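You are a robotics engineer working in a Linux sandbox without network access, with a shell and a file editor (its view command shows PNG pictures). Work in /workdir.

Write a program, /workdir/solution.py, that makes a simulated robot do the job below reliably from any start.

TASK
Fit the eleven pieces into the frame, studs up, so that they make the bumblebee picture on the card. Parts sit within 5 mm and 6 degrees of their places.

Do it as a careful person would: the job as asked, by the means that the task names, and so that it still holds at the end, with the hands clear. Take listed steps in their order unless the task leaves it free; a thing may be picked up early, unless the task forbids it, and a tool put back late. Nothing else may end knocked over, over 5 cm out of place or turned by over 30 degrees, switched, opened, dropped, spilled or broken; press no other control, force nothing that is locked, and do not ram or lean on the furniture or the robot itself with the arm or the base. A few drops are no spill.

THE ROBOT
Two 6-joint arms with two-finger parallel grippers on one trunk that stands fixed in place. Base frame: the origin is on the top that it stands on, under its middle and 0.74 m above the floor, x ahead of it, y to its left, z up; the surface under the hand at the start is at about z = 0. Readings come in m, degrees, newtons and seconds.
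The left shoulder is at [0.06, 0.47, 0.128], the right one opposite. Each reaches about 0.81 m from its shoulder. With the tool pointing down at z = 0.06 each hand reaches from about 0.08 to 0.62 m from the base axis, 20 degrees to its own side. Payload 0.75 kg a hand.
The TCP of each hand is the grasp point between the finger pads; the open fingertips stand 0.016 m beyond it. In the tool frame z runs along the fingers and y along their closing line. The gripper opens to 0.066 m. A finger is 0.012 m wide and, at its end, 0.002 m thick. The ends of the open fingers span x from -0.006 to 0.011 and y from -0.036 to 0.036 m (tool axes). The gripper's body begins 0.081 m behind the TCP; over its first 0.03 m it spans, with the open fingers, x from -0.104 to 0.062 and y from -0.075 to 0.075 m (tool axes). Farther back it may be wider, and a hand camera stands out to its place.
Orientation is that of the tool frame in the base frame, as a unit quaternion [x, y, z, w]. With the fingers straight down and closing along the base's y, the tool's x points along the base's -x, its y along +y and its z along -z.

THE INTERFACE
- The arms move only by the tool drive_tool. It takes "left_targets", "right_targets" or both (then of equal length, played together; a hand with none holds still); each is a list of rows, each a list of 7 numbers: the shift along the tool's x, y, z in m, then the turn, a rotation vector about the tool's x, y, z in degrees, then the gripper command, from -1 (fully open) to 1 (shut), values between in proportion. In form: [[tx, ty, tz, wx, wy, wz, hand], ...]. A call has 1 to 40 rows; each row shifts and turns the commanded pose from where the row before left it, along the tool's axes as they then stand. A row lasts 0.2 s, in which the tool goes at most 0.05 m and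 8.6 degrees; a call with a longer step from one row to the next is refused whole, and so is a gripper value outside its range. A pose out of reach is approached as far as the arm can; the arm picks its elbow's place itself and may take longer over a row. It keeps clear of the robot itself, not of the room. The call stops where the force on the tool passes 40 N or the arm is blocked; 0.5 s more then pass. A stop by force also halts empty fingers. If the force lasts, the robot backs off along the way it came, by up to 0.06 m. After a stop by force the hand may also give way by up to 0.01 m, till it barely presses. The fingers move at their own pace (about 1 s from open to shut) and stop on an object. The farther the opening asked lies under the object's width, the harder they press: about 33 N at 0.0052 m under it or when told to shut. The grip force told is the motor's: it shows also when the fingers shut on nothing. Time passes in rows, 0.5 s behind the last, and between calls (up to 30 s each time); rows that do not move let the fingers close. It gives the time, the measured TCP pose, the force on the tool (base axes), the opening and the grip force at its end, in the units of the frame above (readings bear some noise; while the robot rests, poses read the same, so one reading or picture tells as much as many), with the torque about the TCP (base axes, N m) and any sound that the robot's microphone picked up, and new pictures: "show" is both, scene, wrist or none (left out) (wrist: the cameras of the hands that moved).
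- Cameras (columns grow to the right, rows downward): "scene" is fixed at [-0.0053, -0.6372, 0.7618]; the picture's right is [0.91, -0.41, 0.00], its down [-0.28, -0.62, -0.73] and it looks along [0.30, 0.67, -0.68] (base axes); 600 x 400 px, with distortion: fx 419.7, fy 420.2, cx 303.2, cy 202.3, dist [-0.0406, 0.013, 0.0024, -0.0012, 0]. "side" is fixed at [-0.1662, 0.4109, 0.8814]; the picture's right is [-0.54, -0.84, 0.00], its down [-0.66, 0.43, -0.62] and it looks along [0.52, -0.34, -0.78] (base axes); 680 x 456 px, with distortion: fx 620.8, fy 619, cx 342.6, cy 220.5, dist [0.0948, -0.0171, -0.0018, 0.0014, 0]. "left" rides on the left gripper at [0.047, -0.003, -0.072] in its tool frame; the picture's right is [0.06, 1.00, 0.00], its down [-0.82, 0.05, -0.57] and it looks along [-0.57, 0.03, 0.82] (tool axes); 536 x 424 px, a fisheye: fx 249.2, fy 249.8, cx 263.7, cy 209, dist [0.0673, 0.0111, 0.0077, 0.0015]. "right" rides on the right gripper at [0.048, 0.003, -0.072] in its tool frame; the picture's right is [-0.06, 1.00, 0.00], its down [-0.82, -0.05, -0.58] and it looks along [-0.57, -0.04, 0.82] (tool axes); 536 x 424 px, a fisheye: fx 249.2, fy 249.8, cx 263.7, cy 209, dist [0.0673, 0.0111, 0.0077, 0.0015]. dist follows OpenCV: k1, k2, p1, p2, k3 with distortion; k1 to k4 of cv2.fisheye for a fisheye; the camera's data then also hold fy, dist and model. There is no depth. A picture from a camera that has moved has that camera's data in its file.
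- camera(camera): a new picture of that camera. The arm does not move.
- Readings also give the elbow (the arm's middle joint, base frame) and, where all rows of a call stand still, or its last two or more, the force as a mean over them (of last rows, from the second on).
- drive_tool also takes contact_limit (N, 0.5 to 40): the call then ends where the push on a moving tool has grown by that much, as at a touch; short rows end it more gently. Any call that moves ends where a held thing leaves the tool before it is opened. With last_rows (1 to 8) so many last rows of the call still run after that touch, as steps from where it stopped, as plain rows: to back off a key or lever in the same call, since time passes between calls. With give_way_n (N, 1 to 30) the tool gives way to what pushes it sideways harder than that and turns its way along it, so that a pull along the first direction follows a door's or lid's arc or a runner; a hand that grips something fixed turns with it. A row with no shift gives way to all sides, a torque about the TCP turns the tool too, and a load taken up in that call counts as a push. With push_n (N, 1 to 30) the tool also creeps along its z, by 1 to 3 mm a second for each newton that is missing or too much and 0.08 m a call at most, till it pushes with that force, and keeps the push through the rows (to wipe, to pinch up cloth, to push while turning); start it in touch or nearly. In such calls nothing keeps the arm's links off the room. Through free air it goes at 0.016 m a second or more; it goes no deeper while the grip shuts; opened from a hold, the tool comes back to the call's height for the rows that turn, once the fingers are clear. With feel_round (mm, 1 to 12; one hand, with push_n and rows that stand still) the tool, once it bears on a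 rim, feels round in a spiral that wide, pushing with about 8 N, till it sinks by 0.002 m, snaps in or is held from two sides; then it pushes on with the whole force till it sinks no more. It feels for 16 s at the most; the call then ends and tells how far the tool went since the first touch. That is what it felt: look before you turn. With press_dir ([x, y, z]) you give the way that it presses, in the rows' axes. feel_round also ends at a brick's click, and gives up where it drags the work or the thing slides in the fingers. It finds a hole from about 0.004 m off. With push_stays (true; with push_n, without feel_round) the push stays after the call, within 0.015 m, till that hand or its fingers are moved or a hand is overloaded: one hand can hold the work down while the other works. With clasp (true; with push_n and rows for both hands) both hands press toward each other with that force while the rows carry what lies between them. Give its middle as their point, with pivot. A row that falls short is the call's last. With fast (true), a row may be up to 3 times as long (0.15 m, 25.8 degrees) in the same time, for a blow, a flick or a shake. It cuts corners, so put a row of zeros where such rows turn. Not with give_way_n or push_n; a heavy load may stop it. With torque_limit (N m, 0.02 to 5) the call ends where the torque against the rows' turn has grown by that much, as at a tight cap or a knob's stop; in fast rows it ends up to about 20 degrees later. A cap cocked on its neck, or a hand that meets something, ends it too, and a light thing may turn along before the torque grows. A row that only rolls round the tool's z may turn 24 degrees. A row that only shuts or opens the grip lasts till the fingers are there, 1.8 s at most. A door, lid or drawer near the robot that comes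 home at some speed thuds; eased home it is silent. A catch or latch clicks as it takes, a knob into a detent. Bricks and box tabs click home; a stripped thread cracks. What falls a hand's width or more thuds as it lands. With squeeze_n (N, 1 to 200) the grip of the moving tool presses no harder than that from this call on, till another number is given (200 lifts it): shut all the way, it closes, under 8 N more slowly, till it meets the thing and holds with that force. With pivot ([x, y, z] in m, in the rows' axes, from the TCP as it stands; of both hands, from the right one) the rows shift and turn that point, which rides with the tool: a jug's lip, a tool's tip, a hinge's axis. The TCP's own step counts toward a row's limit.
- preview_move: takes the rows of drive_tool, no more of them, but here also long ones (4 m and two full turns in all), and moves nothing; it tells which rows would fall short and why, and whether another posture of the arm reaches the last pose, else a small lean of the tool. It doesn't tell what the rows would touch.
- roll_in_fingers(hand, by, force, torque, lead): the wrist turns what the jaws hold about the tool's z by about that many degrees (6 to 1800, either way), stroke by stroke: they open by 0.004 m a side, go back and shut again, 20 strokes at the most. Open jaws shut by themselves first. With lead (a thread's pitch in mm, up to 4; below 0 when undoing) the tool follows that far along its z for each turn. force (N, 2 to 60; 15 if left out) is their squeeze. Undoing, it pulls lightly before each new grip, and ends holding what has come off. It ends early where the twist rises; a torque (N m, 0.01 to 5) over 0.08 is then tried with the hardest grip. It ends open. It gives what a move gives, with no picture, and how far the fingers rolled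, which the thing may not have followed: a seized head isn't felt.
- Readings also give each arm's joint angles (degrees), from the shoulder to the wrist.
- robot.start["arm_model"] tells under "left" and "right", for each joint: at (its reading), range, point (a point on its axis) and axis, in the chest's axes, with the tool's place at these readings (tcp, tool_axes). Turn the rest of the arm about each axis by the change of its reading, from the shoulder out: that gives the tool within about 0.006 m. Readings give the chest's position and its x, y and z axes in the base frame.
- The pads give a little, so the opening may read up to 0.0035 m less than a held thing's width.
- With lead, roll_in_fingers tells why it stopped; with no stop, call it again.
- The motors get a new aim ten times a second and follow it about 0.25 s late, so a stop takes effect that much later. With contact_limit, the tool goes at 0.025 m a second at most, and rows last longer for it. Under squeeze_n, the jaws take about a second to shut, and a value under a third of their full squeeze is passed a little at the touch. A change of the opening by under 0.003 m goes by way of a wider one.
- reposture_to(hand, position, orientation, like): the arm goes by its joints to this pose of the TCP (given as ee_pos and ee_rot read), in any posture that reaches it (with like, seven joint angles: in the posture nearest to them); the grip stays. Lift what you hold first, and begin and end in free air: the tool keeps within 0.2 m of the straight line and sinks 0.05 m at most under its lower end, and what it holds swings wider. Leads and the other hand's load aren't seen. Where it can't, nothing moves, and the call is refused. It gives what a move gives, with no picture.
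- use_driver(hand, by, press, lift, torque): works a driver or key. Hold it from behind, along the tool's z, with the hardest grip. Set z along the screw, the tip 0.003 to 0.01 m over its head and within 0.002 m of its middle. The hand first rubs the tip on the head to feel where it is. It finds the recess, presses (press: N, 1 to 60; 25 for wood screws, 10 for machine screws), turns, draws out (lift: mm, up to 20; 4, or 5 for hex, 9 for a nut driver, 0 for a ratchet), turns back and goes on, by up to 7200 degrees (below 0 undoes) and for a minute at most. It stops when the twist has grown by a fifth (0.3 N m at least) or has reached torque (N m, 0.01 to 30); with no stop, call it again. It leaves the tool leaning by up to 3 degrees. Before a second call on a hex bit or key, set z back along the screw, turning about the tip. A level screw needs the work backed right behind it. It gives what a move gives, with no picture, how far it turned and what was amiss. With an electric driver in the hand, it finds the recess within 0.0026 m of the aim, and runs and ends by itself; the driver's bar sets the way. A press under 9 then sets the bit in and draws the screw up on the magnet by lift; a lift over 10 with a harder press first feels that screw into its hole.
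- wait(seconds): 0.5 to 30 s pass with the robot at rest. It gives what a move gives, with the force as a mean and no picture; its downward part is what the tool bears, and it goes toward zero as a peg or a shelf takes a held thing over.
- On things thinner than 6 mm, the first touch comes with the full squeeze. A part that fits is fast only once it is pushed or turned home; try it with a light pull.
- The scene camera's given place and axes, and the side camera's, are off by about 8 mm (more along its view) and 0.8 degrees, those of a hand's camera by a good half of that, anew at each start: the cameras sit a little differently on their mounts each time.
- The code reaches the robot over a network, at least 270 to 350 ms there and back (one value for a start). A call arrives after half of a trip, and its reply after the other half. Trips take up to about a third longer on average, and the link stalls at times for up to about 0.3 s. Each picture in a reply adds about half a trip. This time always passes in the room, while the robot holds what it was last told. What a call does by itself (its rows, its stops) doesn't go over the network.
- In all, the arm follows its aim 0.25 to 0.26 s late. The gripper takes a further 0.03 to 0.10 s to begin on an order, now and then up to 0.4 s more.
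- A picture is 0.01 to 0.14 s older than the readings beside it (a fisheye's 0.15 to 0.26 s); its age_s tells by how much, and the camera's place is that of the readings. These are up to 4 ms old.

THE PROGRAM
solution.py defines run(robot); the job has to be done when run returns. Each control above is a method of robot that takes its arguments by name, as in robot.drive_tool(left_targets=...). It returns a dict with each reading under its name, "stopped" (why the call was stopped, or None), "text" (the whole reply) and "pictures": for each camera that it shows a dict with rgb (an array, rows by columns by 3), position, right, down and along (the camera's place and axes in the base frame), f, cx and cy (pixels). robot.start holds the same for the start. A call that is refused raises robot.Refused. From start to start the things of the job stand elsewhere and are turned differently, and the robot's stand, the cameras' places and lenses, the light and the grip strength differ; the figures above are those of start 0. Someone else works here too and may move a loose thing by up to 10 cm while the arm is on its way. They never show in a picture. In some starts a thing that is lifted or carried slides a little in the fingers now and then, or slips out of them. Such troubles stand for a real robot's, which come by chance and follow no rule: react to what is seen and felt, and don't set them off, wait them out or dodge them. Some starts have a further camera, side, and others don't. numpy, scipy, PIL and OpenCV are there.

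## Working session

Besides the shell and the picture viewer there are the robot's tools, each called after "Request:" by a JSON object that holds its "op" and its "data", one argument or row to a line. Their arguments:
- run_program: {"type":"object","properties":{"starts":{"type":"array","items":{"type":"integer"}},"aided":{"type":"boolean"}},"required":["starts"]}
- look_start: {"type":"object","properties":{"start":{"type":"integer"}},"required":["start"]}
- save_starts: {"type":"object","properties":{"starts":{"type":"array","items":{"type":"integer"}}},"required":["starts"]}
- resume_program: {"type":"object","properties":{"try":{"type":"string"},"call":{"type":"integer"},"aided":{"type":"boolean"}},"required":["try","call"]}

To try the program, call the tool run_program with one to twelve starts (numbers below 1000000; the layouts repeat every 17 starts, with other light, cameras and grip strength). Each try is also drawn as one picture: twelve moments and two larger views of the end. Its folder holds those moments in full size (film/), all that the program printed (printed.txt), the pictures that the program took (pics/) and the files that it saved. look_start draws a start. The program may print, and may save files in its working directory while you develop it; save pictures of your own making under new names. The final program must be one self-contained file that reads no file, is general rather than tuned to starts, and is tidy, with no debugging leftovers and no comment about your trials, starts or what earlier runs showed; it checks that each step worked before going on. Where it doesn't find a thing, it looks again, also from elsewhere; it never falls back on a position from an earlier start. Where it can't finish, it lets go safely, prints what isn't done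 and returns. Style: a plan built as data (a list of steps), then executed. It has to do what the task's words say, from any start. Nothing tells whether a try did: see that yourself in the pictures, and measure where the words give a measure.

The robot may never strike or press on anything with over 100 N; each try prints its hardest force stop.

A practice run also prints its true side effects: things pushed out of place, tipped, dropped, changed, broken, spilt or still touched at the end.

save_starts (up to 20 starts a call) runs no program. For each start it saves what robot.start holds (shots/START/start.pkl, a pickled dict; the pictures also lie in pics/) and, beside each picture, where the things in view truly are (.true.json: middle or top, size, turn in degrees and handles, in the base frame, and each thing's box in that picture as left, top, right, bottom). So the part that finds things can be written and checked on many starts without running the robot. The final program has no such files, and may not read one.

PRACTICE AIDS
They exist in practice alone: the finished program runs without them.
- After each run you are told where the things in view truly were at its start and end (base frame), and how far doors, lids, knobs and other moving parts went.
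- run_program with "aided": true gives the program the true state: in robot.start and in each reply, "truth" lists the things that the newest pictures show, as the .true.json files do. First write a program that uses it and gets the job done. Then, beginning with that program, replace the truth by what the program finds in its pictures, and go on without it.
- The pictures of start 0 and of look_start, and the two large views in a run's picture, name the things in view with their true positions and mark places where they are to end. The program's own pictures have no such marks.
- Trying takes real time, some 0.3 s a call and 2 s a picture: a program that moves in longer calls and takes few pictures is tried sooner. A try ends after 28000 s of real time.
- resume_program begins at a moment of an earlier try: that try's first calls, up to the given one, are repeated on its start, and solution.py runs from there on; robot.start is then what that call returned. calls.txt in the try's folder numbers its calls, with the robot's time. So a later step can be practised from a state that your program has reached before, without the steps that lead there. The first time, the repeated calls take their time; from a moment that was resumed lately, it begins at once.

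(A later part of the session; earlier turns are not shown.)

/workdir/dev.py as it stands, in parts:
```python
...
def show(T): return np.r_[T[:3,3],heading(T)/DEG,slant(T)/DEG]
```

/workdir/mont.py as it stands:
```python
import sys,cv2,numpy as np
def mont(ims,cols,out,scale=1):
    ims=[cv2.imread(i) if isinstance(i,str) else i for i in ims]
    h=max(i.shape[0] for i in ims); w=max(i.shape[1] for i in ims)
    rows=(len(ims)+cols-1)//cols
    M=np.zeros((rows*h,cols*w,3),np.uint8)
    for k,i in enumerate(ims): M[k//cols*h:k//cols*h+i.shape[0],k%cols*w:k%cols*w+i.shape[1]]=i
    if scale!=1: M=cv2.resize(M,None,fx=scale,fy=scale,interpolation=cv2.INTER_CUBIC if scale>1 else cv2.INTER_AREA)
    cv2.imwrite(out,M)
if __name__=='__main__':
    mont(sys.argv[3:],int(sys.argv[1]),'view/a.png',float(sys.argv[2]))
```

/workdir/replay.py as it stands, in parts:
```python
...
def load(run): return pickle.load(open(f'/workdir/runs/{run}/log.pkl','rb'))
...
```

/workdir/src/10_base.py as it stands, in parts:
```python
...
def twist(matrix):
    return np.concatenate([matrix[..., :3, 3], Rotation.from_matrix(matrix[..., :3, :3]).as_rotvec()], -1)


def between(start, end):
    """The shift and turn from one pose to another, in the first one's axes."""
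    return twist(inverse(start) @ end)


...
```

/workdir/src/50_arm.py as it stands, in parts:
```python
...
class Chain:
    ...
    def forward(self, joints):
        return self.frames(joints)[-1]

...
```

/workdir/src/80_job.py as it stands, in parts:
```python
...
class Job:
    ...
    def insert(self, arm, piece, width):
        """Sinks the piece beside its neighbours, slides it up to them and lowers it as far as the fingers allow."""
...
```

```bash
cd /workdir; export OMP_NUM_THREADS=1 OPENBLAS_NUM_THREADS=1; sed -n '135,175p;220,300p' runs/010_start10/trace.txt | cut -c1-250
```

```text
 398.3 PLAN G right w47 at [24. 12.] tilt 20 lean 0 cost 2.8 from [ 239. -262.    8.  -90.    0.] home
 414.9   look#65 r C126/135 G132/139 hand moved [-2.4  0.3 -2.7]  1.4s
 419.5     reach z35: 1 steps, miss [ 1.1  1.1  1.2  0.4 -0.2  0.2]
 419.5   look#66 r C105/122 G118/124 hand moved [ 0.3 -0.3 -0.3]  1.5s
 422.5     reach z20: 1 steps, miss [1.1 0.3 0.3 0.2 0.1 0.2]
 424.5     grip 0 -> 46.3 30.5 
 428.9 TROUBLE the right arm was stopped: stopped in row 8 (right hand): the held thing left the tool; the commanded pose is now the measured one
 430.7     grip 55 -> 55.2 0.1 
 433.1     reach z61: 1 steps, miss [-0.4  0.3 -0.8  0.   0.1 -0.3]
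 440.6   look#67 r F73/73 G166/171 P68/70 N32/34 hand moved [-0.6 -0.   0.3]  1.7s
 440.6 PLAN G right w47 at [12.  0.] tilt 20 lean 0 cost 2.9 from [ 239. -263.   11.  -89.    0.] home
 445.5   look#68 r C129/147 G164/171 hand moved [ 1.3  0.  -0.2]  1.6s
 450.4     reach z36: 1 steps, miss [ 0.6  0.  -0.7 -0.2 -0.1  0.1]
 450.4   look#69 r C88/102 G150/155 hand moved [ 0.4 -0.1 -0. ]  2.3s
 453.5     reach z21: 1 steps, miss [ 0.2  0.2 -0.  -0.1  0.  -0.3]
 455.5     grip 0 -> 46.3 30.9 
 458.2     reach z40: 1 steps, miss [ 0.5  0.3 -0.7 -0.  -0.  -0.1]
 459.3   look#70 r C130/147 G133/139 hand moved [-0.4 -0.8  0.5]  held [-0.5  0.   0.8  0.  -0.1  0.4] 1.7s
 462.9   look#71 r F112/114 G125/129 P32/37 T22/30 O85/86 M20/20 B113/119 N38/38 hand moved [ 6.  -4.3 -2.6]  off [ 7.   4.5 61.6 -0.8 -1.   0.5] true [ 7.2  4.4 60.  -0. ] held [-0.5  0.1  0.9 -0.7  0.1 -0. ] 1.7s
 469.3     reach z40: 2 steps, miss [ 0.4 -0.3 -0.7 -0.4 -0.1 -0.2]
 469.3   look#72 r F112/115 G127/131 P35/36 T31/33 O85/86 M!5/9 B100/108 N30/31 hand moved [ 0.8 -0.5 -0.2]  off [-1.3  4.  20.8  0.1 -0.5 -0.4] true [-0.9  4.6 19.  -1. ] held [-0.5  0.1  1.  -0.9  0.2  0. ] 2.3s
 472.2     reach z31: 1 steps, miss [-0.7 -1.4 -0.1  0.1 -0.1  0.1]
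 477.3     reach z31: 3 steps, miss [-0.6 -0.5 -0.1 -0.1  0.6  0.1]
 477.3   look#73 r F108/110 G118/122 P38/39 T!18/20 O85/86 B81/96 N33/33 hand moved [ 0.5 -0.3 -0.1]  off [ 0.9  0.  12.3 -0.5 -0.2 -0.1] true [ 1.7 -0.2 11.  -0. ] held [-0.5  0.1  1.  -0.8  0.3 -0.1] 1.9s
 479.4     grip 55 -> 55.5 0.0 
 481.9     reach z61: 1 steps, miss [ 0.6 -0.7  0.8 -0.2 -0.1 -0.4]
 482.9   look#74 r F134/136 G130/140 P63/70 T37/54 O89/92 M!14/15 B102/117 N33/34 hand moved [-0.2 -0.   0.6]  off [ 0.2  2.1 -0.  -0.  -0.1 -2.2] true [ 0.4  1.7 -1.  -2. ] 1.9s
 482.9 PLAN L right w23 at [ 0. 24.] tilt 10 lean 12 cost 16.0 from [ 651. -242.    0.  105.    0.] [ 120. -210.    0.    0.    0.]
 491.7   look#75 r L143/144 hand moved [ 0.7 -0.   0.5]  1.5s
 496.7     reach z26: 1 steps, miss [ 0.   0.2 -1.7  0.  -0.6 -0. ]
 496.7   look#76 r L137/140 hand moved [-0.3 -0.2 -0.3]  2.0s
 501.3     reach z11: 2 steps, miss [-0.  -0.2 -0.1 -0.  -0.4 -0.3]
 502.8     grip 0 -> 23.1 30.5 
 505.6     reach z31: 1 steps, miss [1.7 1.2 0.8 0.  0.3 0. ]
 506.9   look#77 r L119/120 hand moved [-0.8 -0.2 -0.5]  held [-0.4  0.1  0.4 -0.2  0.1 -0.9] 1.9s
 512.7 TROUBLE the right arm was stopped: stopped in row 16 (right hand): the held thing left the tool; the commanded pose is now the measured one
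 514.2     grip 31 -> 31.0 0.0 
 516.7   look#78 r F!7/7 L140/146 hand moved [-0.4  0.4  0.8]  1.7s
 516.7 PLAN L right w23 at [24.  0.] tilt 10 lean 0 cost 2.4 from [ 373. -356.   11.  104.   12.] home
 520.4   look#79 r L144/144 hand moved [-0.4 -0.8  0.1]  1.7s
 525.0     reach z41: 1 steps, miss [ 0.4  0.3  0.8 -0.2 -0.4  0.2]
 656.5 PLAN C right w47 at [-12. -12.] tilt 30 lean 0 cost 6.6 from [  74. -249.    0.  149.    0.] home
 673.1   look#99 r C144/144 hand moved [ 0.6  1.6 -1. ]  1.7s
 677.7     reach z27: 1 steps, miss [-0.2  1.7  0.2  0.6  0.1  0.1]
 677.7   look#100 r C130/132 hand moved [ 0.4 -0.4 -0.3]  2.2s
 685.9     reach z11: 4 steps, miss [ 0.4  1.4  1.1 -1.1 -0.1  0.3]
 688.1     grip 0 -> 45.9 30.7 
 690.6     reach z33: 1 steps, miss [-0.7  0.  -0.4  0.1  0.  -0.4]
 691.7   look#101 r C105/105 hand moved [ 0.  -0.5  0.4]  held [ 0.9 -0.  -0.8 -0.3  1.  -2. ] 1.6s
 702.6   look#102 r F160/161 C89/92 S32/32 L79/82 G54/60 P67/68 T36/37 O34/40 M69/69 B!18/18 N29/29 hand moved [-1.5 -0.9 -1.1]  off [ 5.5 -3.4 64.2  0.5 -1.  -0.4] true [ 5.3 -3.3 63.  -1. ] held [ 0.9  0.1 -1.  -0.4  1.3 -2. ] 2.0s
 712.6     reach z40: 4 steps, miss [-0.7 -0.3 -0.9 -0.4  0.5 -0.1]
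 712.6   look#103 r F100/110 C79/83 S56/56 L60/61 G67/68 P52/52 T55/59 O23/26 M73/73 B22/22 N!6/6 hand moved [ 0.3 -0.5 -0.2]  off [-1.9  1.9 19.8  0.3  2.4  1.1] true [-1.2  2.1 17.   1. ] held [ 1.2  0.1 -1.3 -0.6 -1.7 -0.7] 2.1s
 716.8     reach z40: 2 steps, miss [ 0.5 -0.4 -0.7 -0.1 -0.4  0.1]
 716.8   look#104 r F113/128 C84/86 S56/56 L74/77 G66/68 P57/58 T59/62 O25/28 M72/73 B21/21 N!10/10 hand moved [ 0.1 -0.1 -0.2]  off [-1.7  2.6 20.9  0.8  0.5  0.1] true [-1.4  3.1 19.  -0. ] held [ 1.2  0.1 -1.2 -0.4 -2.2 -0.6] 2.2s
 719.7     reach z31: 1 steps, miss [ 0.4 -0.2 -0.8  0.  -0.3 -0.2]
 726.6     reach z31: 4 steps, miss [ 0.1 -0.4 -0.6 -0.2  0.5 -0. ]
 726.6   look#105 r F95/113 C82/83 S50/50 L56/59 G65/68 P51/52 T58/64 O29/31 M71/71 B21/22 N!9/9 hand moved [ 0.1 -0.3 -0.2]  off [ 0.7 -1.  11.7 -0.5 -0.  -0.1] true [ 1.1 -0.7 10.  -0. ] held [ 1.1  0.1 -1.1 -0.5 -2.5 -0.6] 2.3s
 729.2     reach z27: 1 steps, miss [ 0.2 -0.2  0.6  0.3  0.4 -0.1]
 730.5     grip 55 -> 55.1 0.1 
 733.0     reach z60: 1 steps, miss [-0.1 -1.  -1.3 -0.2  0.3 -0.4]
 734.1   look#106 r F153/163 C108/110 S78/78 L75/80 G69/77 P71/71 T75/83 O42/46 M72/72 B!17/18 N41/41 hand moved [ 0.1 -0.4 -0.1]  off [-4.1  0.6  0.  -0.1 -0.1 -2.8] true [-4.1  0.8 -1.  -3. ] 1.8s
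 734.1 TROUBLE no hand can grip the chunky piece where it lies
 745.3   look#107 l F137/147 H84/95 C132/139 S72/72 L77/81 G88/88 P27/27 T72/77 O!9/9 M!2/2 hand moved [-0.2 -1.   0.4]  off [-3.9  0.6  0.2 -0.  -0.1 -2.9] true [-4.1  0.8 -1.  -3. ] 1.8s
 745.3 TROUBLE no hand can grip the chunky piece where it lies
 747.7   look#108 l F130/147 H82/95 C132/138 S75/75 L78/81 G86/88 P32/32 T71/75 O!8/9 M!2/2 hand moved [-0.1  1.   0.3]  off [-3.9  0.5  0.2  0.  -0.2 -2.9] true [-4.1  0.8 -1.  -3. ] 2.2s
 747.7 TROUBLE no hand can grip the chunky piece where it lies
 750.1   look#109 l F132/147 H83/95 C132/138 S74/74 L78/81 G88/88 P25/25 T69/74 O!9/9 M!2/2 hand moved [-0.5  0.4  0.4]  off [-3.8  0.5  0.3  0.1 -0.3 -2.9] true [-4.1  0.8 -1.  -3. ] 1.7s
 750.1 TROUBLE no hand can grip the chunky piece where it lies
 752.4   look#110 l F134/147 H84/96 C133/138 S75/75 L80/81 G88/88 P23/23 T70/74 O!9/9 M!2/2 hand moved [-0.4  0.2  0.5]  off [-3.8  0.5  0.3  0.1 -0.3 -2.9] true [-4.1  0.8 -1.  -3. ] 1.8s
 752.4 TROUBLE no hand can grip the chunky piece where it lies
 754.8   look#111 l F135/147 H85/96 C132/138 S74/74 L79/81 G86/88 P21/21 T69/74 O!8/9 M!2/2 hand moved [-0.4  0.3  0.4]  off [-3.8  0.5  0.3  0.1 -0.4 -2.9] true [-4.1  0.8 -1.  -3. ] 1.9s
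 754.8 TROUBLE no hand can grip the chunky piece where it lies
 757.2   look#112 l F135/147 H84/96 C134/139 S75/75 L74/81 G86/88 P!18/18 T69/74 O!8/9 M!2/2 hand moved [-0.4  0.4  0.3]  off [-3.8  0.5  0.3  0.2 -0.4 -2.9] true [-4.1  0.8 -1.  -3. ] 1.6s
 757.2 TROUBLE no hand can grip the chunky piece where it lies
 757.2 TROUBLE the chunky piece is not in its place
 757.2 PLAN H left w23 at [-12.   0.] tilt -0 lean 0 cost 1.6 from [443. 381.  11.   1.   1.] home
 764.1   look#113 l H98/106 hand moved [-2.2 -0.1 -0.7]  1.7s
 768.4     reach z38: 1 steps, miss [-0.7  0.2  1.3 -0.2 -0.2  0.4]
 768.4   look#114 l H85/96 hand moved [-1.  -0.7 -0.4]  1.6s
 775.1     reach z23: 3 steps, miss [ 0.2 -0.2  0.8  0.7  0.6 -0. ]
 776.6     grip 0 -> 22.0 31.0 
 779.3     reach z43: 1 steps, miss [-1.6  0.2 -0.2  0.1  0.1  0.1]
 780.5   look#115 l H74/74 hand moved [-1.5 -0.2  0.6]  held [ 0.4 -0.  -0.1 -1.2 -1.1 -0.3] 1.7s
 785.6   look#116 l F57/70 H64/66 C67/73 S81/82 L65/68 G88/96 P30/30 T82/90 O63/63 M!14/15 B!3/3 N!9/9 hand moved [ 0.3 -0.1  0.4]  off [ 2.9 -1.4 64.1 -0.4 -1.2  0. ] true [ 3. -1. 62. -0.] held [ 0.2  0.1  0.1 -1.3 -1.1 -0.3] 2.0s
 795.3     reach z40: 4 steps, miss [-1.   1.   0.5  1.   0.5  0.2]
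 795.3   look#117 l F!19/19 H65/65 C58/66 S52/53 L!14/14 G73/78 T83/89 O!13/14 M!11/11 B!2/2 hand moved [-0.8 -0.3  0.1]  off [-3.4 -2.  22.2 -0.6  1.5  0.1] true [-3.  -1.7 20.  -0. ] held [ 0.2  0.   0.2 -0.8 -1.2 -0.2] 2.0s
 795.3 TROUBLE the frame does not show
 799.0     reach z71: 1 steps, miss [ 0.8 -1.7  0.  -0.3 -0.3  0.3]
 801.6   look#118 l F!17/17 H74/74 C113/120 S55/55 L!9/9 G29/30 T77/79 M30/30 B!5/5 hand moved [-0.7  0.7 -0.6]  held [ 0.4 -0.  -0.1 -0.9 -1.  -0.2] 1.8s
 806.4     reach z19: 1 steps, miss [ 0.   0.3 -0.4  0.  -0.2  0.3]
 808.5     reach z10: 1 steps, miss [ 0.1 -1.2  0.3  0.3  0.1 -0. ]
 809.8     grip 31 -> 31.3 0.0 
 812.4     reach z41: 1 steps, miss [ 0.1 -2.1  0.5  0.   0.   0.1]
 815.1   look#119 l F89/90 H110/110 C123/127 S70/70 L44/46 G85/87 P!1/1 T86/90 O33/35 M23/23 B!19/19 hand moved [0.8 1.1 0.7]  1.9s
 815.1 PLAN H left w23 at [-12.   0.] tilt -0 lean 0 cost 1.6 from [329. 208.  10. -90.   0.] home
 822.7   look#120 l F65/65 H106/108 C139/142 S56/57 L!1/1 G41/48 P40/41 T43/51 O!17/23 N!3/3 hand moved [-0.7 -0.9 -0.7]  2.0s
 827.8     reach z36: 1 steps, miss [ 0.   0.5 -1.1  0.1 -0.   0.1]
 827.8   look#121 l F30/30 H103/108 C90/93 S!7/8 G!10/10 hand moved [-1.9 -1.9  0.1]  1.9s
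 830.8     reach z21: 1 steps, miss [ 0.7 -0.3 -0.5  1.2  0.3 -0.1]
 832.1     grip 0 -> 22.1 31.1 
 834.6     reach z41: 1 steps, miss [ 0.1 -1.4  1.3 -0.1 -0.  -0.1]
 835.7   look#122 l F38/42 H100/104 C138/140 S46/46 L!2/3 G41/46 T53/57 O!16/19 N!1/1 hand moved [-0.5 -0.5  0.4]  held [-0.3 -0.1  0.4  1.2 -0.3  0.3] 1.8s
 838.1   look#123 l F116/185 H87/87 C!13/13 S57/57 L50/53 G63/66 P45/46 T!2/2 O!16/16 M!10/10 B!14/14 N!1/1 hand moved [ 0.3 -1.6  1. ]  off [ 0.7 -2.2 65.   0.5 -1.  -0.3] true [ 1.  -1.2 63.  -1. ] held [-0.3 -0.1  0.5  1.3 -0.3  0.2] 1.9s
 848.1     reach z40: 4 steps, miss [ 0.3 -0.   0.   0.4 -0.8 -0.1]
 848.1   look#124 l F73/99 H81/81 C!19/19 S73/73 L!15/18 G38/41 T!11/12 M60/60 B!12/12 hand moved [-1.6 -1.9  0.3]  off [-0.9 -0.4 22.   1.1  1.1 -0.2] true [-0.1 -0.3 20.  -1. ] held [-0.3 -0.   0.6  0.3 -0.6  0.3] 1.8s
 854.0     reach z40: 3 steps, miss [-0.5 -0.1 -0.1  0.5 -0.   0.2]
 854.0   look#125 l F78/101 H80/80 C20/21 S73/73 L!19/21 G37/40 T!11/11 M60/60 B!11/11 hand moved [-0.9 -1.3  0.2]  off [-1.4 -0.7 21.9  0.1  0.3  0.2] true [-1.1 -0.4 21.  -0. ] held [-0.3 -0.   0.6  0.3 -0.6  0.3] 1.7s
 861.8     reach z40: 4 steps, miss [ 0.   0.4 -0.7  0.8 -0.1 -0.1]
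 861.8   look#126 l F71/101 H80/80 C!19/19 S73/73 L!16/18 G37/40 T!10/11 M60/60 B!11/11 hand moved [-1.1 -1.4  0.1]  off [-1.6 -0.5 21.1  0.2  0.5 -0.2] true [-1.2  0.5 20.  -1. ] held [-0.3 -0.   0.6  0.3 -0.6  0.3] 1.7s
 866.8     reach z31: 2 steps, miss [ 0.7 -1.8  5.2 -0.6 -0.3 -0.2]
 866.8   look#127 l F77/106 H77/77 C!17/17 S73/73 L!17/19 G36/38 T!14/14 M60/60 B!12/12 hand moved [-1.2 -1.2  0.2]  off [ 0.3  0.3 18.1  0.3 -1.  -0.3] true [ 0.8  0.8 16.  -1. ] held [-0.3  0.   0.7  0.5 -0.5  0.3] 1.8s
 869.6     reach z40: 1 steps, miss [-0.1  0.3 -0.4 -0.4 -0.2 -0.1]
 869.6   look#128 l F77/102 H81/81 C22/22 S73/73 L!19/22 G37/42 T!7/7 M60/60 B!13/13 hand moved [-0.9 -1.1  0.2]  off [-1.8 -1.1 21.4  0.3 -0.7 -0.3] true [-2.1 -0.6 20.  -1. ] held [-0.3 -0.   0.6  0.5 -0.4  0.3] 2.0s
 872.3     reach z40: 1 steps, miss [ 0.6  0.1 -0.1 -0.6 -0.3 -0.2]
 872.3   look#129 l F77/102 H79/79 C21/21 S73/73 L21/23 G40/43 P!1/1 T!8/8 M56/56 B!12/12 hand moved [-1.  -1.3  0.1]  off [-1.5 -0.6 21.7  0.5 -0.8 -0.3] true [-1.1 -0.4 20.  -1. ] held [-0.3 -0.   0.6  0.4 -0.4  0.3] 2.0s
 879.9     reach z40: 4 steps, miss [ 1.2  0.5 -0.8 -0.4 -0.6 -0.2]
 879.9   look#130 l F74/102 H79/79 C!19/19 S73/73 L20/22 G35/39 P!1/1 T!10/10 M55/55 B!14/14 hand moved [-0.8 -1.4  0.1]  off [-2.   0.4 21.2  0.7 -0.6 -0.2] true [-2.2  0.4 19.  -1. ] held [-0.3 -0.   0.7  0.5 -0.4  0.3] 1.6s
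 884.8     reach z31: 2 steps, miss [ 2.7 -1.3  5.2 -0.7 -0.2  0.2]
 884.8   look#131 l F70/90 H64/64 C20/20 S74/74 L!19/21 G29/31 T!17/17 M55/55 B!14/14 hand moved [-1.2 -1.3  0.1]  off [-0.4  1.6 18.   0.  -0.9  0. ] true [-0.3  1.6 16.  -0. ] held [-0.4  0.   0.8  0.4 -0.1  0.2] 1.8s
 891.2     reach z40: 3 steps, miss [-0.1  0.3  1.  -0.4  0.1  0. ]
 891.2   look#132 l F78/102 H81/81 C23/23 S74/74 L22/24 G40/43 P!1/1 T!6/6 M55/55 B!13/13 hand moved [-1.  -1.1 -0.1]  off [-1.8 -1.3 22.5 -0.2 -0.8 -0. ] true [-2.1 -0.6 21.  -0. ] held [-0.3 -0.   0.6  0.6  0.1  0.2] 1.6s
 898.9     reach z40: 4 steps, miss [-0.5  0.4 -0.2 -0.5  0.5  0.1]
```

```bash
cd /workdir; export OMP_NUM_THREADS=1 OPENBLAS_NUM_THREADS=1; cat > /tmp/a.py <<'E'
import sys; sys.path.insert(0,'/workdir')
from replay import *
log=load('010_start1')
for e in log:
    if e['tag']=='pic' and 69<=e['n']<=74 and 'S' in e['truth']: print(e['n'],show(e['truth']['S']))
E
python /tmp/a.py; python mont.py 3 0.7 runs/010_start1/ov/07[123].jpg
```

```text
69 [358. 182.   9. 123.   0.]
70 [358. 182.   9. 123.   0.]
71 [358. 182.   9. 123.   0.]
72 [410. 190.   9. 125.   0.]
73 [410. 190.   9. 125.   0.]
74 [410. 190.   9. 125.   0.]
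```

View /workdir/view/a.png

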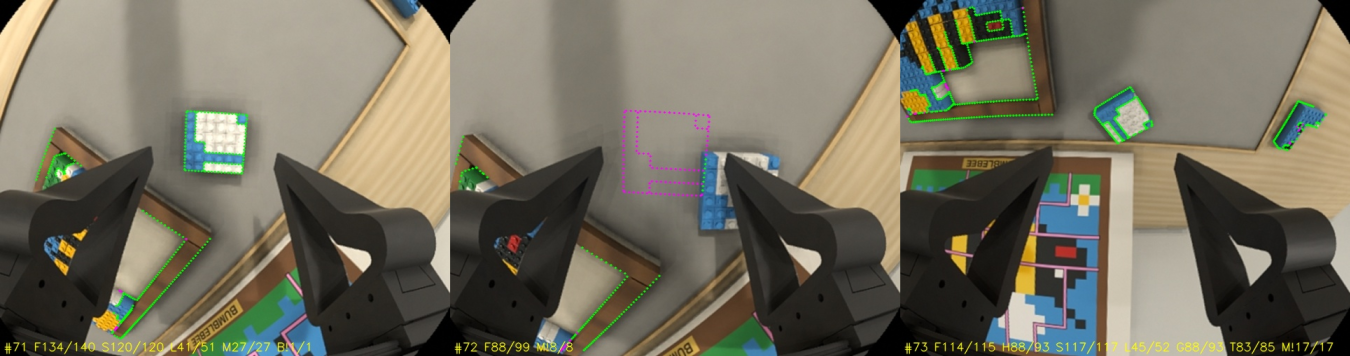

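```bash
cd /workdir; sed -n '300,330p' runs/010_start10/trace.txt | cut -c1-250; for s in 1 3 4 5 6 10 13 16; do echo == $s; grep "look#" runs/010_start$s/trace.txt | grep -v held | grep " off " | sed -e 's/hand moved.*off/off/' | awk '{print}' | sed -E 's/^ *([0-9.]+) +(look#[0-9]+) (.).* off/\2 \3 off/' | cut -c1-120; done | head -120
```

```text
 898.9     reach z40: 4 steps, miss [-0.5  0.4 -0.2 -0.5  0.5  0.1]
 898.9   look#133 l F77/102 H80/80 C23/23 S73/73 L!19/22 G40/42 P!1/1 T!7/7 M55/55 B!13/13 hand moved [-1.  -1.3 -0.2]  off [-1.8 -1.6 21.4 -0.3 -0.8  0.1] true [-2.1 -0.6 19.  -0. ] held [-0.3 -0.   0.6  0.6  0.1  0.2] 1.8s
 901.4     reach z40: 1 steps, miss [-0.2  0.3 -0.4 -0.6  0.4  0.2]
 901.4   look#134 l F76/101 H80/80 C21/21 S74/74 L20/23 G40/42 P!1/1 T!6/7 M55/55 B!13/13 hand moved [-1.  -1.4  0. ]  off [-1.6 -1.3 21.4 -0.2 -0.8  0.1] true [-1.1 -0.4 20.  -0. ] held [-0.3 -0.   0.7  0.5  0.   0.2] 1.7s
 906.3     reach z31: 2 steps, miss [ 2.  -1.3  5.  -0.3  0.  -0.2]
 906.3   look#135 l F69/101 H78/78 C21/21 S73/73 L!16/18 G30/32 T!13/14 M55/55 B!12/12 hand moved [-1.1 -1.4  0.3]  off [ 0.   1.  18.  -0.1 -1.  -0.2] true [ 0.7  1.8 16.  -1. ] held [-0.3  0.   0.8  0.9  0.1  0.3] 1.9s
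 914.3     reach z40: 4 steps, miss [-0.2 -0.3 -0.3 -0.5 -0.2  0.2]
 914.3   look#136 l F69/103 H78/78 C!18/18 S72/72 L20/22 G36/38 T!8/9 M55/55 B!12/12 hand moved [-1.1 -1.1  0.2]  off [-1.3  0.9 21.5  0.3 -0.3  0. ] true [-1.3  1.5 20.  -0. ] held [-0.3 -0.   0.7  0.5  0.1  0.2] 1.8s
 922.1     reach z40: 4 steps, miss [-0.4  0.9 -0.6  0.2 -0.3 -0.2]
 922.1   look#137 l F72/102 H79/79 C!17/19 S72/73 L!18/20 G34/36 T!7/8 M55/55 B!14/14 hand moved [-0.7 -1.3  0.2]  off [-2.3  1.  21.4  0.4 -0.2 -0.2] true [-2.3  1.4 20.  -1. ] held [-0.3 -0.   0.7  0.6  0.   0.2] 1.7s
 926.3     reach z40: 2 steps, miss [ 0.3  0.2  0.3 -0.3 -0.6  0.3]
 926.3   look#138 l F71/91 H64/64 C!16/16 S72/72 L21/23 G34/35 T!8/8 M55/55 B!13/13 hand moved [-1.1 -1.3 -0.1]  off [-1.6  1.3 21.9  0.5 -0.4  0.2] true [-1.3  1.5 20.  -0. ] held [-0.3 -0.   0.7  0.5  0.2  0.2] 1.8s
 931.2     reach z31: 2 steps, miss [ 2.3 -1.3  4.7 -0.1 -0.5 -0. ]
 931.2   look#139 l F64/87 H78/78 C!16/16 S68/71 L!17/19 G25/27 T!18/18 M55/55 B!14/14 hand moved [-1.3 -1.5  0.1]  off [-0.1  3.2 17.5 -0.3 -0.4 -0. ] true [ 0.5  3.7 16.  -1. ] held [-0.3  0.   0.8  0.5  1.   0.3] 1.7s
 935.8     reach z40: 2 steps, miss [-0.   0.4  0.3  0.2  0.4 -0.2]
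 935.8   look#140 l F71/90 H64/64 C!18/18 S71/72 L!19/21 G35/36 T!9/9 M55/55 B!14/14 hand moved [-0.8 -1.  -0.1]  off [-2.2  1.5 21.9 -0.4  0.  -0.3] true [-1.4  2.5 20.  -1. ] held [-0.3  0.   0.8  0.4  1.   0.2] 1.8s
 940.2     reach z40: 2 steps, miss [ 0.   0.6  0.2  0.3  0.4 -0. ]
 940.2   look#141 l F66/90 H65/65 C!17/18 S71/72 L!19/21 G34/35 T!9/9 M55/55 B!12/12 hand moved [-0.9 -1.2  0.1]  off [-2.1  1.5 22.  -0.5  0.1  0. ] true [-1.4  2.5 20.  -0. ] held [-0.3  0.   0.8  0.3  1.1  0.2] 1.9s
 944.5     reach z40: 2 steps, miss [-0.2  0.7  0.7  0.3  0.5  0.1]
 944.5   look#142 l F73/103 H73/73 C!17/17 S71/72 L21/23 G35/38 T!9/9 M55/55 B!14/14 hand moved [-1.1 -1.4  0.3]  off [-1.9  1.3 22.8 -0.4 -0.2  0. ] true [-1.3  1.5 21.  -0. ] held [-0.3 -0.   0.8  0.4  1.1  0.2] 1.7s
 949.3     reach z31: 2 steps, miss [ 2.3 -1.9  5.  -0.2 -0.1  0. ]
 949.3   look#143 l F80/101 H65/66 C!15/15 S68/70 L21/23 G24/26 T22/22 M55/55 B!15/15 hand moved [-1.2 -1.5  0.1]  off [ 0.4  3.8 18.   0.2 -0.3 -0.1] true [ 1.4  3.8 16.  -1. ] held [-0.4  0.1  1.2  0.2  1.1  0.2] 1.8s
 957.3     reach z40: 4 steps, miss [-0.6  0.3 -0.7  0.1  0.2 -0.1]
 957.3   look#144 l F73/102 H64/64 C20/20 S71/71 L!18/20 G35/37 T!9/9 M55/55 B!14/14 hand moved [-1.1 -1.2 -0.2]  off [-1.6 -0.  20.6 -0.6 -0.5 -0.2] true [-1.2  0.5 18.  -1. ] held [-0.2 -0.   0.9  0.5  1.5  0.2] 1.9s
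 965.0     reach z40: 4 steps, miss [-1.2  1.7 -2.2 -0.2  0.3  0. ]
 965.0   look#145 l F72/100 H65/65 C23/23 S71/71 L!15/18 G32/35 T!7/8 M55/55 B!13/13 hand moved [-0.9 -1.2 -0. ]  off [-3.  -0.5 19.4 -0.3 -0.7 -0.1] true [-2.2  0.4 18.  -1. ] held [-0.2 -0.   0.8  0.7  1.5  0.2] 1.8s
 972.6     reach z40: 4 steps, miss [-0.6  0.3  0.  -1.1 -0.4 -0.1]
 972.6   look#146 l F71/105 H64/64 C22/22 S71/71 L22/25 G37/39 T!9/9 M55/55 B!13/13 hand moved [-0.9 -1.  -0.1]  off [-1.8  0.3 21.7  0.4 -1.5 -0.1] true [-1.3  1.5 20.  -1. ] held [-0.2 -0.   0.8  1.   1.6  0.2] 1.8s
 977.5     reach z31: 2 steps, miss [-1.6  1.4 -1.9  0.1  0.6 -0.1]
 977.5   look#147 l F64/98 H64/65 C23/25 S66/66 L!8/9 G22/24 T23/23 M55/55 B!13/13 hand moved [-0.9 -1.6  0.2]  off [-2.3 -0.8 10.8 -0.6 -0.2 -0.1] true [-2.2  0.4  9.  -1. ] held [-0.2 -0.   0.8  0.9  1.7  0.2] 1.9s
 980.2     reach z31: 1 steps, miss [ 0.4  0.6 -0.6 -0.4  0.4 -0. ]
== 1
look#15 l off [-1.8  1.9 -0.1 -0.  -0.1  0.5] true [-2.  2. -1.  0.] 1.6s
look#25 l off [-0.6  0.2 -0.4 -0.   0.  -1.1] true [-1.  0. -1. -1.] 1.8s
look#33 r off [-0.8 -0.5 -0.1  0.  -0.  -0.1] true [-1.  0. -1.  0.] 2.4s
look#40 l off [ 0.6  1.3  0.2 -0.  -0.2  0.3] true [-0.  2. -1.  0.] 1.8s
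look#47 l off [ 1.5  2.7 -0.6  0.1  0.   0.2] true [ 2.  3. -1.  0.] 1.6s
look#55 r off [ 1.7  0.3  0.3 -0.   0.   0.2] true [ 2.  0. -1.  0.] 1.8s
look#63 r off [-1.3  0.6 -0.1 -0.   0.   0.6] true [-1.  0. -1.  1.] 1.6s
look#70 r off [-1.6 -0.7 -0.7 -0.  -0.1  0.1] true [-2. -1. -1.  0.] 2.0s
look#83 l off [-0.3 -1.1  0.3  0.  -0.   0.9] true [-1. -1. -1.  1.] 1.8s
look#90 r off [-1.2 -1.3 -0.   0.  -0.1  0.1] true [-1. -1. -1.  0.] 1.8s
look#107 l off [ 0.6 -1.7  0.2  0.   0.   0.6] true [ 1. -2. -1.  0.] 1.9s
== 3
look#19 l off [-2.4  2.  -0.9  0.1  0.2 -0.1] true [-3.  2. -1.  0.] 1.5s
look#32 r off [-0.7  1.1  0.1 -0.1 -0.  -0.1] true [-1.  1. -1.  0.] 1.6s
look#39 r off [ 1.2  1.  -0.4 -0.  -0.1 -0.1] true [ 1.  1. -1.  0.] 2.4s
look#46 l off [ 1.3  2.4  0.2 -0.  -0.2  0.2] true [ 1.  3. -1.  1.] 1.6s
look#57 l off [ 1.4  1.4 -0.1 -0.  -0.   0.3] true [ 1.  2. -1.  0.] 2.0s
look#64 r off [ 1.9  1.9  0.1 -0.  -0.   0.6] true [ 2.  2. -1.  1.] 1.9s
look#72 r off [-1.8  0.2  0.1 -0.1  0.  -0.2] true [-2.  0. -1.  0.] 2.1s
look#79 r off [-2.6 -0.9 -2.6 -0.1  0.1 -0.1] true [-1. -1. -1.  0.] 1.8s
look#90 l off [-0.1 -0.6  0.6  0.   0.  -0.3] true [-1.  0. -1.  0.] 1.6s
look#98 r off [-1.8  0.4  0.  -0.  -0.1 -0.2] true [-2.  0. -1.  0.] 1.8s
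look#133 l off [ 0.9 -1.4 -0.1  0.  -0.  -0.2] true [ 1. -2. -1.  0.] 1.7s
== 4
look#15 l off [-1.6  1.1 -0.5  0.   0.1 -0.4] true [-2.  2. -1. -1.] 1.6s
look#27 l off [-0.8  0.7 -0.1 -0.   0.  -0. ] true [-1.  1. -1.  0.] 2.0s
look#35 r off [ 1.2  0.6 -0.1  0.  -0.1  0. ] true [ 2.  1. -1.  0.] 1.9s
look#43 l off [ 0.1  1.8 -0.5 -0.  -0.1 -0.2] true [-0.  2. -1.  0.] 2.4s
look#52 l off [ 0.2  1.4  0.  -0.   0.   0.2] true [-0.  2. -1.  0.] 1.8s
look#61 l off [ 2.2  2.2  0.6 -0.   0.1 -0.5] true [ 2.  2. -1. -1.] 1.7s
look#70 r off [-0.  -0.2  0.  -0.   0.1 -0.3] true [ 0.  0. -1.  0.] 1.8s
look#77 r off [-0.5 -1.  -0.4 -0.  -0.  -0.2] true [-1. -1. -1.  0.] 1.7s
look#86 l off [ 0.4 -0.3  0.3 -0.1 -0.   0.2] true [ 0.  0. -1.  0.] 1.6s
look#101 l off [ 0.9  0.7 -0.1  0.   0.  -0.1] true [ 1.  1. -1.  0.] 2.2s
look#109 l off [-0.2 -1.8  0.2 -0.   0.   0.8] true [ 0. -2. -1.  1.] 1.9s
== 5
look#15 l off [-1.7  1.6 -0.2 -0.1 -0.1 -0.3] true [-1.2  1.  -1.   0. ] 1.9s
look#26 l off [-0.3 -0.3 -0.2 -0.1 -0.1  0.2] true [ 0.2 -0.7 -1.   0. ] 2.7s
look#33 r off [ 1.1  0.2 -0.3 -0.  -0.1 -0.1] true [ 1.4  0.2 -1.   0. ] 1.9s
look#41 l off [-1.1  4.6 -0.4 -0.  -0.1 -1.3] true [-0.2  4.6 -1.  -1. ] 1.6s
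look#42 r off [-0.6  4.6 -0.5 -0.  -0.1 -1.4] true [-0.2  4.6 -1.  -1. ] 2.0s
look#43 r off [-0.9  4.6 -0.4 -0.   0.  -1.4] true [-0.2  4.6 -1.  -1. ] 1.5s
look#48 r off [ 0.1  2.4 -0.4  0.  -0.1 -0.9] true [-0.2  2.6 -1.  -1. ] 1.5s
look#55 l off [ 1.2  1.5  0.  -0.   0.1  0.1] true [ 1.8  1.8 -1.   0. ] 1.9s
look#65 r off [ 0.9 -0.1 -0.3 -0.  -0.2  0.3] true [ 1.2 -0.8 -1.   1. ] 2.0s
look#72 r off [-1.7  0.3 -0.3 -0.  -0.   1.1] true [-1.4  0.4 -1.   1. ] 1.7s
look#79 r off [-1.3  0.  -0.2 -0.1 -0.   0.2] true [-0.6  0.  -1.   0. ] 2.0s
look#86 l off [-1.1 -1.5 -0.1 -0.  -0.1  0.1] true [-0.8 -2.  -1.   0. ] 2.1s
look#94 r off [-0.7 -0.6  0.   0.1 -0.1  0.5] true [-0.6 -0.8 -1.   0. ] 2.0s
look#101 l off [ 1.3 -1.9 -0.3  0.  -0.   0.1] true [ 2.4 -2.2 -1.   0. ] 1.8s
== 6
look#15 l off [-0.8  1.5 -0.1 -0.1 -0.1  0.3] true [-0.4  2.1 -1.   1. ] 1.8s
look#29 r off [-1.2  0.3 -0.1 -0.   0.  -0.2] true [-0.6  0.5 -1.   0. ] 2.3s
look#36 r off [ 0.7  0.3 -0.  -0.  -0.1 -0.5] true [ 1.8  0.5 -1.   0. ] 2.8s
look#46 l off [ 0.6  1.7  0.5 -0.1 -0.2 -0.2] true [ 1.6  2.2 -1.   1. ] 1.5s
look#53 l off [ 1.2  1.5 -0.   0.   0.  -0. ] true [ 2.6  1.5 -1.   1. ] 1.7s
look#63 r off [ 1.3  0.3 -0.5 -0.  -0.  -0.3] true [ 2.4  0.4 -1.   0. ] 2.2s
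look#70 r off [ 0.9 -0.9 -0.  -0.1 -0.2  0.5] true [ 1.2 -0.1 -1.   1. ] 1.7s
look#79 r off [-0.7 -1.2 -0.5 -0.  -0.1  0.2] true [-0.2 -0.9 -1.   1. ] 1.6s
look#88 l off [-1.1 -1.8  1.  -0.  -0.  -0.7] true [-0.6 -1.  -1.   0. ] 1.6s
look#101 l off [-0.9 -0.9  0.2  0.1 -0.1  0.5] true [-1.3 -0.7 -1.   1. ] 1.6s
look#109 l off [ 0.7 -1.8 -0.   0.  -0.  -0.1] true [ 0.8 -2.5 -1.   0. ] 1.6s
== 10
look#19 l off [-1.1  2.2 -1.1  0.1 -0.   0.1] true [-1.9  1.8 -1.  -0. ] 2.0s
look#31 l off [ 0.3  0.1 -0.3 -0.   0.   0.2] true [-0.4  0.4 -1.  -0. ] 2.0s
look#38 r off [ 1.   0.1 -0.1  0.  -0.   0.1] true [ 0.6  0.2 -1.  -0. ] 2.3s
look#47 l off [ 1.7  2.8 -0.4 -0.   0.1 -0.2] true [ 1.5  3.4 -1.  -0. ] 1.8s
look#56 l off [ 2.1  1.   0.  -0.1  0.1 -0. ] true [ 1.5  1.4 -1.  -0. ] 2.5s
look#64 l off [ 2.1 -0.9  0.2 -0.  -0.1  0.4] true [ 2.1 -0.9 -1.  -0. ] 1.8s
look#74 r off [ 0.2  2.1 -0.  -0.  -0.1 -2.2] true [ 0.4  1.7 -1.  -2. ] 1.9s
look#88 r off [-0.5 -1.  -0.  -0.  -0.1 -0.2] true [-0.3 -1.6 -1.  -0. ] 1.6s
look#98 l off [ 0.7 -1.6 -0.  -0.1 -0.   0.5] true [ 1.2 -1.6 -1.  -0. ] 1.9s
look#106 r off [-4.1  0.6  0.  -0.1 -0.1 -2.8] true [-4.1  0.8 -1.  -3. ] 1.8s
look#107 l off [-3.9  0.6  0.2 -0.  -0.1 -2.9] true [-4.1  0.8 -1.  -3. ] 1.8s
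look#108 l off [-3.9  0.5  0.2  0.  -0.2 -2.9] true [-4.1  0.8 -1.  -3. ] 2.2s
look#109 l off [-3.8  0.5  0.3  0.1 -0.3 -2.9] true [-4.1  0.8 -1.  -3. ] 1.7s
look#110 l off [-3.8  0.5  0.3  0.1 -0.3 -2.9] true [-4.1  0.8 -1.  -3. ] 1.8s
look#111 l off [-3.8  0.5  0.3  0.1 -0.4 -2.9] true [-4.1  0.8 -1.  -3. ] 1.9s
look#112 l off [-3.8  0.5  0.3  0.2 -0.4 -2.9] true [-4.1  0.8 -1.  -3. ] 1.6s
look#149 l off [ 1.6 -1.9  0.5  0.1 -0.1 -0.1] true [ 2.  -1.1 -1.  -1. ] 1.8s
== 13
look#15 l off [-1.5  1.8  0.2 -0.   0.  -0.6] true [-1.1  2.8 -1.  -1. ] 1.9s
look#27 l off [-2.8 -0.7 -0.6 -0.1 -0.   0.3] true [-2.6 -0.5 -1.   1. ] 1.7s
look#39 r off [ 0.3 -1.2 -0.2 -0.  -0.1 -0.4] true [ 0.7 -1.5 -1.   0. ] 2.3s
look#49 l off [ 0.3  2.3 -0.3 -0.  -0.  -0.3] true [ 1.1  2.4 -1.   0. ] 1.9s
look#61 r off [ 2.4  0.4  0.  -0.   0.1  0. ] true [ 3.  -0.1 -1.   0. ] 1.9s
look#68 r off [ 1.2 -0.1  0.1 -0.  -0.1 -0. ] true [ 1.3 -0.6 -1.   1. ] 1.8s
look#76 r off [-0.6 -0.6 -0.4 -0.   0.  -0.1] true [-1.  -0.6 -1.   0. ] 1.8s
look#83 r off [-1.7 -0.9  0.1 -0.1 -0.1  0.6] true [-2.4 -0.6 -1.   1. ] 1.8s
look#91 l off [-0.7 -0.4  0.8  0.   0.1 -0.1] true [-0.6 -0.6 -1.   0. ] 1.9s
look#98 r off [-0.2 -1.5  0.2 -0.1  0.  -0. ] true [-0.3 -1.4 -1.   0. ] 1.7s
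look#106 l off [ 2.7 -1.1  0.2  0.   0.  -0.1] true [ 2.5 -1.3 -1.   0. ] 2.0s
== 16
look#15 l off [-1.3  1.9 -0.2 -0.1 -0.  -0.2] true [-1.5  1.6 -1.  -0. ] 1.7s
look#26 l off [-1.9  0.8 -0.2 -0.1 -0.   0. ] true [-1.8  0.6 -1.  -0. ] 1.7s
look#40 r off [-0.4 -0.3 -0.2 -0.  -0.1 -0. ] true [-0.5 -0.3 -1.  -0. ] 1.9s
look#48 l off [-1.2  3.2  0.1 -0.2 -0.1 -0.5] true [-1.8  3.5 -1.  -1. ] 2.1s
look#56 l off [ 0.3  2.3  0.4 -0.   0.   0.3] true [-0.2  2.3 -1.  -0. ] 2.2s
look#64 r off [ 0.5 -0.1 -0.1 -0.  -0.   0.5] true [ 0.5 -0.1 -1.  -0. ] 1.7s
look#71 r off [ 0.8  0.5 -0.2 -0.   0.  -0. ] true [ 0.7  0.6 -1.  -0. ] 2.1s
look#79 r off [-1.   0.1  0.1 -0.1 -0.1  0.1] true [-0.9  0.  -1.  -0. ] 1.7s
look#88 l off [-1.4 -0.3  0.   0.  -0.   0.9] true [-1.1 -0.6 -1.   1. ] 1.9s
look#95 r off [-1.4 -1.3  0.1 -0.1 -0.1  0.8] true [-1.6 -0.6 -1.   1. ] 1.9s
look#106 l off [ 1.1 -0.9  0.1  0.  -0.   0.4] true [ 1.3 -0.4 -1.  -0. ] 2.0s
```

```bash
cd /workdir; export OMP_NUM_THREADS=1 OPENBLAS_NUM_THREADS=1; cat > /tmp/a.py <<'E'
import sys; sys.path.insert(0,'/workdir')
from replay import *
for s in (10,3,1,6):
    log=load('010_start%d'%s)
    class R: start=log[0]['start']
    for side in('left','right'):
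        a=Arm(R,side); D=[];J=[]
        for p,e in zip(log,log[1:]):
            if p['tag']=='shift' and e['tag']=='pic' and p['side']==e['side']==side:
                o=between(a.forward(p['after']),a.forward(e['read'])); o[3:]/=DEG; D.append(o); J.append((e['read']-p['after'])/DEG)
        print(s,side,len(D),'tool',np.median(D,0),np.std(D,0),'joints',np.median(J,0),np.std(J,0))
        print('    ',show(a.given_mount), twist(a.given_mount))
st=log[0]['start']; print({k:v for k,v in st.items() if k not in('pictures','truth','text')}); print({k:v for k,v in st['pictures']['left'].items() if k!='rgb'})
E
python /tmp/a.py
```

```text
10 left 80 tool [-0.83  1.29 -0.14 -0.24  0.06  0.07] [ 2.89  8.37 15.32  0.33  1.17  0.61] joints [-0.12 -0.11  0.14 -0.16 -0.21  0.  ] [0.93 1.98 2.32 0.88 2.62 0.8 ]
     [ 44.91  -3.41 -87.9   86.51  35.14] [ 44.91  -3.41 -87.9   -0.49  -0.46   1.46]
10 right 27 tool [ 0.06  0.19 -0.1  -0.14 -0.04 -0.04] [ 6.09  5.   19.96  2.4   0.36 33.76] joints [ 0.02 -0.07 -0.08 -0.17  0.18  0.07] [ 0.17  1.79  3.57  2.54  4.94 31.55]
     [ 44.5    2.98 -87.43  93.5   35.17] [ 44.5    2.98 -87.43  -0.47  -0.5    1.57]
3 left 62 tool [ 1.19 -0.07  0.16 -0.01  0.15 -0.  ] [ 4.17 16.3  23.92  2.9   2.13 25.12] joints [ 0.04 -0.12  0.08  0.17 -0.06 -0.02] [ 1.44  2.5   2.66  1.26  3.38 25.02]
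     [ 44.09  -2.35 -88.14  86.54  35.27] [ 44.09  -2.35 -88.14  -0.49  -0.46   1.46]
3 right 33 tool [-0.03  0.09 -0.08  0.01  0.12  0.03] [ 4.86  1.3  13.75  0.32  0.4   0.18] joints [ 0.09 -0.14  0.13 -0.19 -0.05  0.17] [0.07 1.5  1.57 0.87 3.26 1.11]
     [ 44.63   2.82 -87.27  93.42  35.24] [ 44.63   2.82 -87.27  -0.47  -0.5    1.57]
1 left 46 tool [ 0.3  -0.12 -0.07  0.04  0.02  0.01] [ 5.69 10.57 22.24  2.26  4.16 23.28] joints [ 0.02  0.01 -0.1   0.09 -0.01 -0.02] [ 1.11  4.02  3.56  1.79  4.45 24.47]
     [ 41.06  -2.65 -83.45  86.53  35.18] [ 41.06  -2.65 -83.45  -0.49  -0.46   1.46]
1 right 28 tool [ 0.02 -0.06 -0.12 -0.01  0.06  0.06] [ 4.47  0.89 12.25  0.34  0.43  0.18] joints [ 0.01 -0.07  0.02 -0.05 -0.04  0.08] [0.04 1.21 1.19 0.4  2.69 0.72]
     [ 44.62   2.88 -87.47  93.39  35.18] [ 44.62   2.88 -87.47  -0.47  -0.5    1.57]
6 left 40 tool [-0.4  -0.82 -0.29 -0.09  0.01  0.02] [ 5.99  1.39 13.44  0.31  0.4   0.16] joints [ 0.1  -0.34  0.14 -0.04 -0.06  0.1 ] [0.08 1.66 1.46 0.79 3.16 1.42]
     [ 44.06  -2.24 -87.09  86.52  35.12] [ 44.06  -2.24 -87.09  -0.49  -0.46   1.46]
6 right 35 tool [-0.15  0.19 -0.15 -0.12  0.01 -0.01] [ 3.28  2.03 13.56  0.4   0.38  0.22] joints [ 0.02 -0.04 -0.   -0.03  0.12  0.04] [0.03 1.55 1.49 0.44 3.18 0.8 ]
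     [ 43.62   2.68 -85.69  93.44  35.12] [ 43.62   2.68 -85.69  -0.47  -0.5    1.57]
{'stopped': None, 'time': 0.0, 'left_ee_pos': [0.3272, 0.3815, 0.3003], 'left_ee_rot': [0.001, 1.0, 0.002, -0.006], 'left_contact_force': [-0.2, 0.2, -0.4], 'left_moment': [-0.02, 0.01, 0.0], 'left_grip_width': 0.0661, 'left_gripper_force': 0.1, 'left_joint angles': [18.3, -12.8, 0.0, 90.1, 0.0, 103.5, 18.2], 'left_elbow': [0.0512, 0.4703, 0.4356], 'right_ee_pos': [0.3955, -0.47, 0.2034], 'right_ee_rot': [-0.001, 1.0, 0.001, -0.007], 'right_contact_force': [-0.5, -0.1, -0.3], 'right_moment': [0.01, 0.01, 0.0], 'right_grip_width': 0.066, 'right_gripper_force': 0.0, 'right_joint angles': [0.0, -3.8, 0.0, 99.2, 0.1, 85.4, -0.2], 'right_elbow': [0.1004, -0.4704, 0.4314], 'chest position': [0.0, 0.0, 0.1279], 'chest axes': [[1.0, 0.0, 0.0], [0.0, 1.0, 0.0], [0.0, 0.0, 1.0]], 'arm_model': {'left': {'at': [18.34, -12.81, 0.0, 90.06, 0.0, 103.53, 18.22], 'range': [[-175.0, 175.0], [-104.0, 70.0], [0.0, 0.0], [2.0, 178.0], [-175.0, 175.0], [-105.0, 126.0], [-175.0, 175.0]], 'point': [[0.06, 0.47, -0.048], [0.06, 0.47, 0.0], [0.06, 0.47, 0.0], [0.052, 0.4727, 0.3058], [0.2371, 0.4113, 0.3499], [0.3297, 0.3806, 0.372], [0.3284, 0.381, 0.2673]], 'axis': [[0.0, 0.0, -1.0], [0.3146, 0.9492, 0.0], [0.0, 0.0, 0.0], [0.3146, 0.9492, 0.0], [-0.9258, 0.3069, -0.2207], [0.3146, 0.9492, 0.0001], [0.0129, -0.0043, 0.9999]], 'slides': [False, False, False, False, False, False, False], 'tcp': [0.3272, 0.3815, 0.1723], 'tool_axes': [[-0.9999, 0.0013, 0.0121], [0.0013, 1.0, 0.0043], [-0.0121, 0.0043, -0.9999]]}, 'right': {'at': [-0.03, -3.79, 0.0, 99.19, 0.08, 85.44, -0.21], 'range': [[-175.0, 175.0], [-104.0, 70.0], [0.0, 0.0], [2.0, 178.0], [-175.0, 175.0], [-105.0, 126.0], [-175.0, 175.0]], 'point': [[0.06, -0.47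, -0.048], [0.06, -0.47, 0.0], [0.06, -0.47, 0.0], [0.0996, -0.47, 0.3033], [0.2987, -0.4701, 0.2845], [0.3983, -0.4702, 0.2751], [0.3967, -0.47, 0.1703]], 'axis': [[0.0, 0.0, 1.0], [0.0006, 1.0, 0.0], [0.0, 0.0, 0.0], [0.0006, 1.0, 0.0], [0.9956, -0.0006, -0.0942], [0.0007, 1.0, 0.0014], [-0.0147, 0.0014, -0.9999]], 'slides': [False, False, False, False, False, False, False], 'tcp': [0.3954, -0.4699, 0.0753], 'tool_axes': [[-0.9999, -0.0022, 0.0139], [-0.0022, 1.0, 0.0015], [-0.0139, 0.0014, -0.9999]]}}}
{'position': array([0.28, 0.38, 0.37]), 'right': array([-0.06,  1.  ,  0.  ]), 'down': array([0.82, 0.05, 0.57]), 'along': array([ 0.56,  0.04, -0.82]), 'f': 249.2, 'cx': 263.7, 'cy': 209.0, 'fy': 249.8, 'dist': array([0.07, 0.01, 0.01, 0.  ]), 'model': 'fisheye', 'age_s': 0.209}
```

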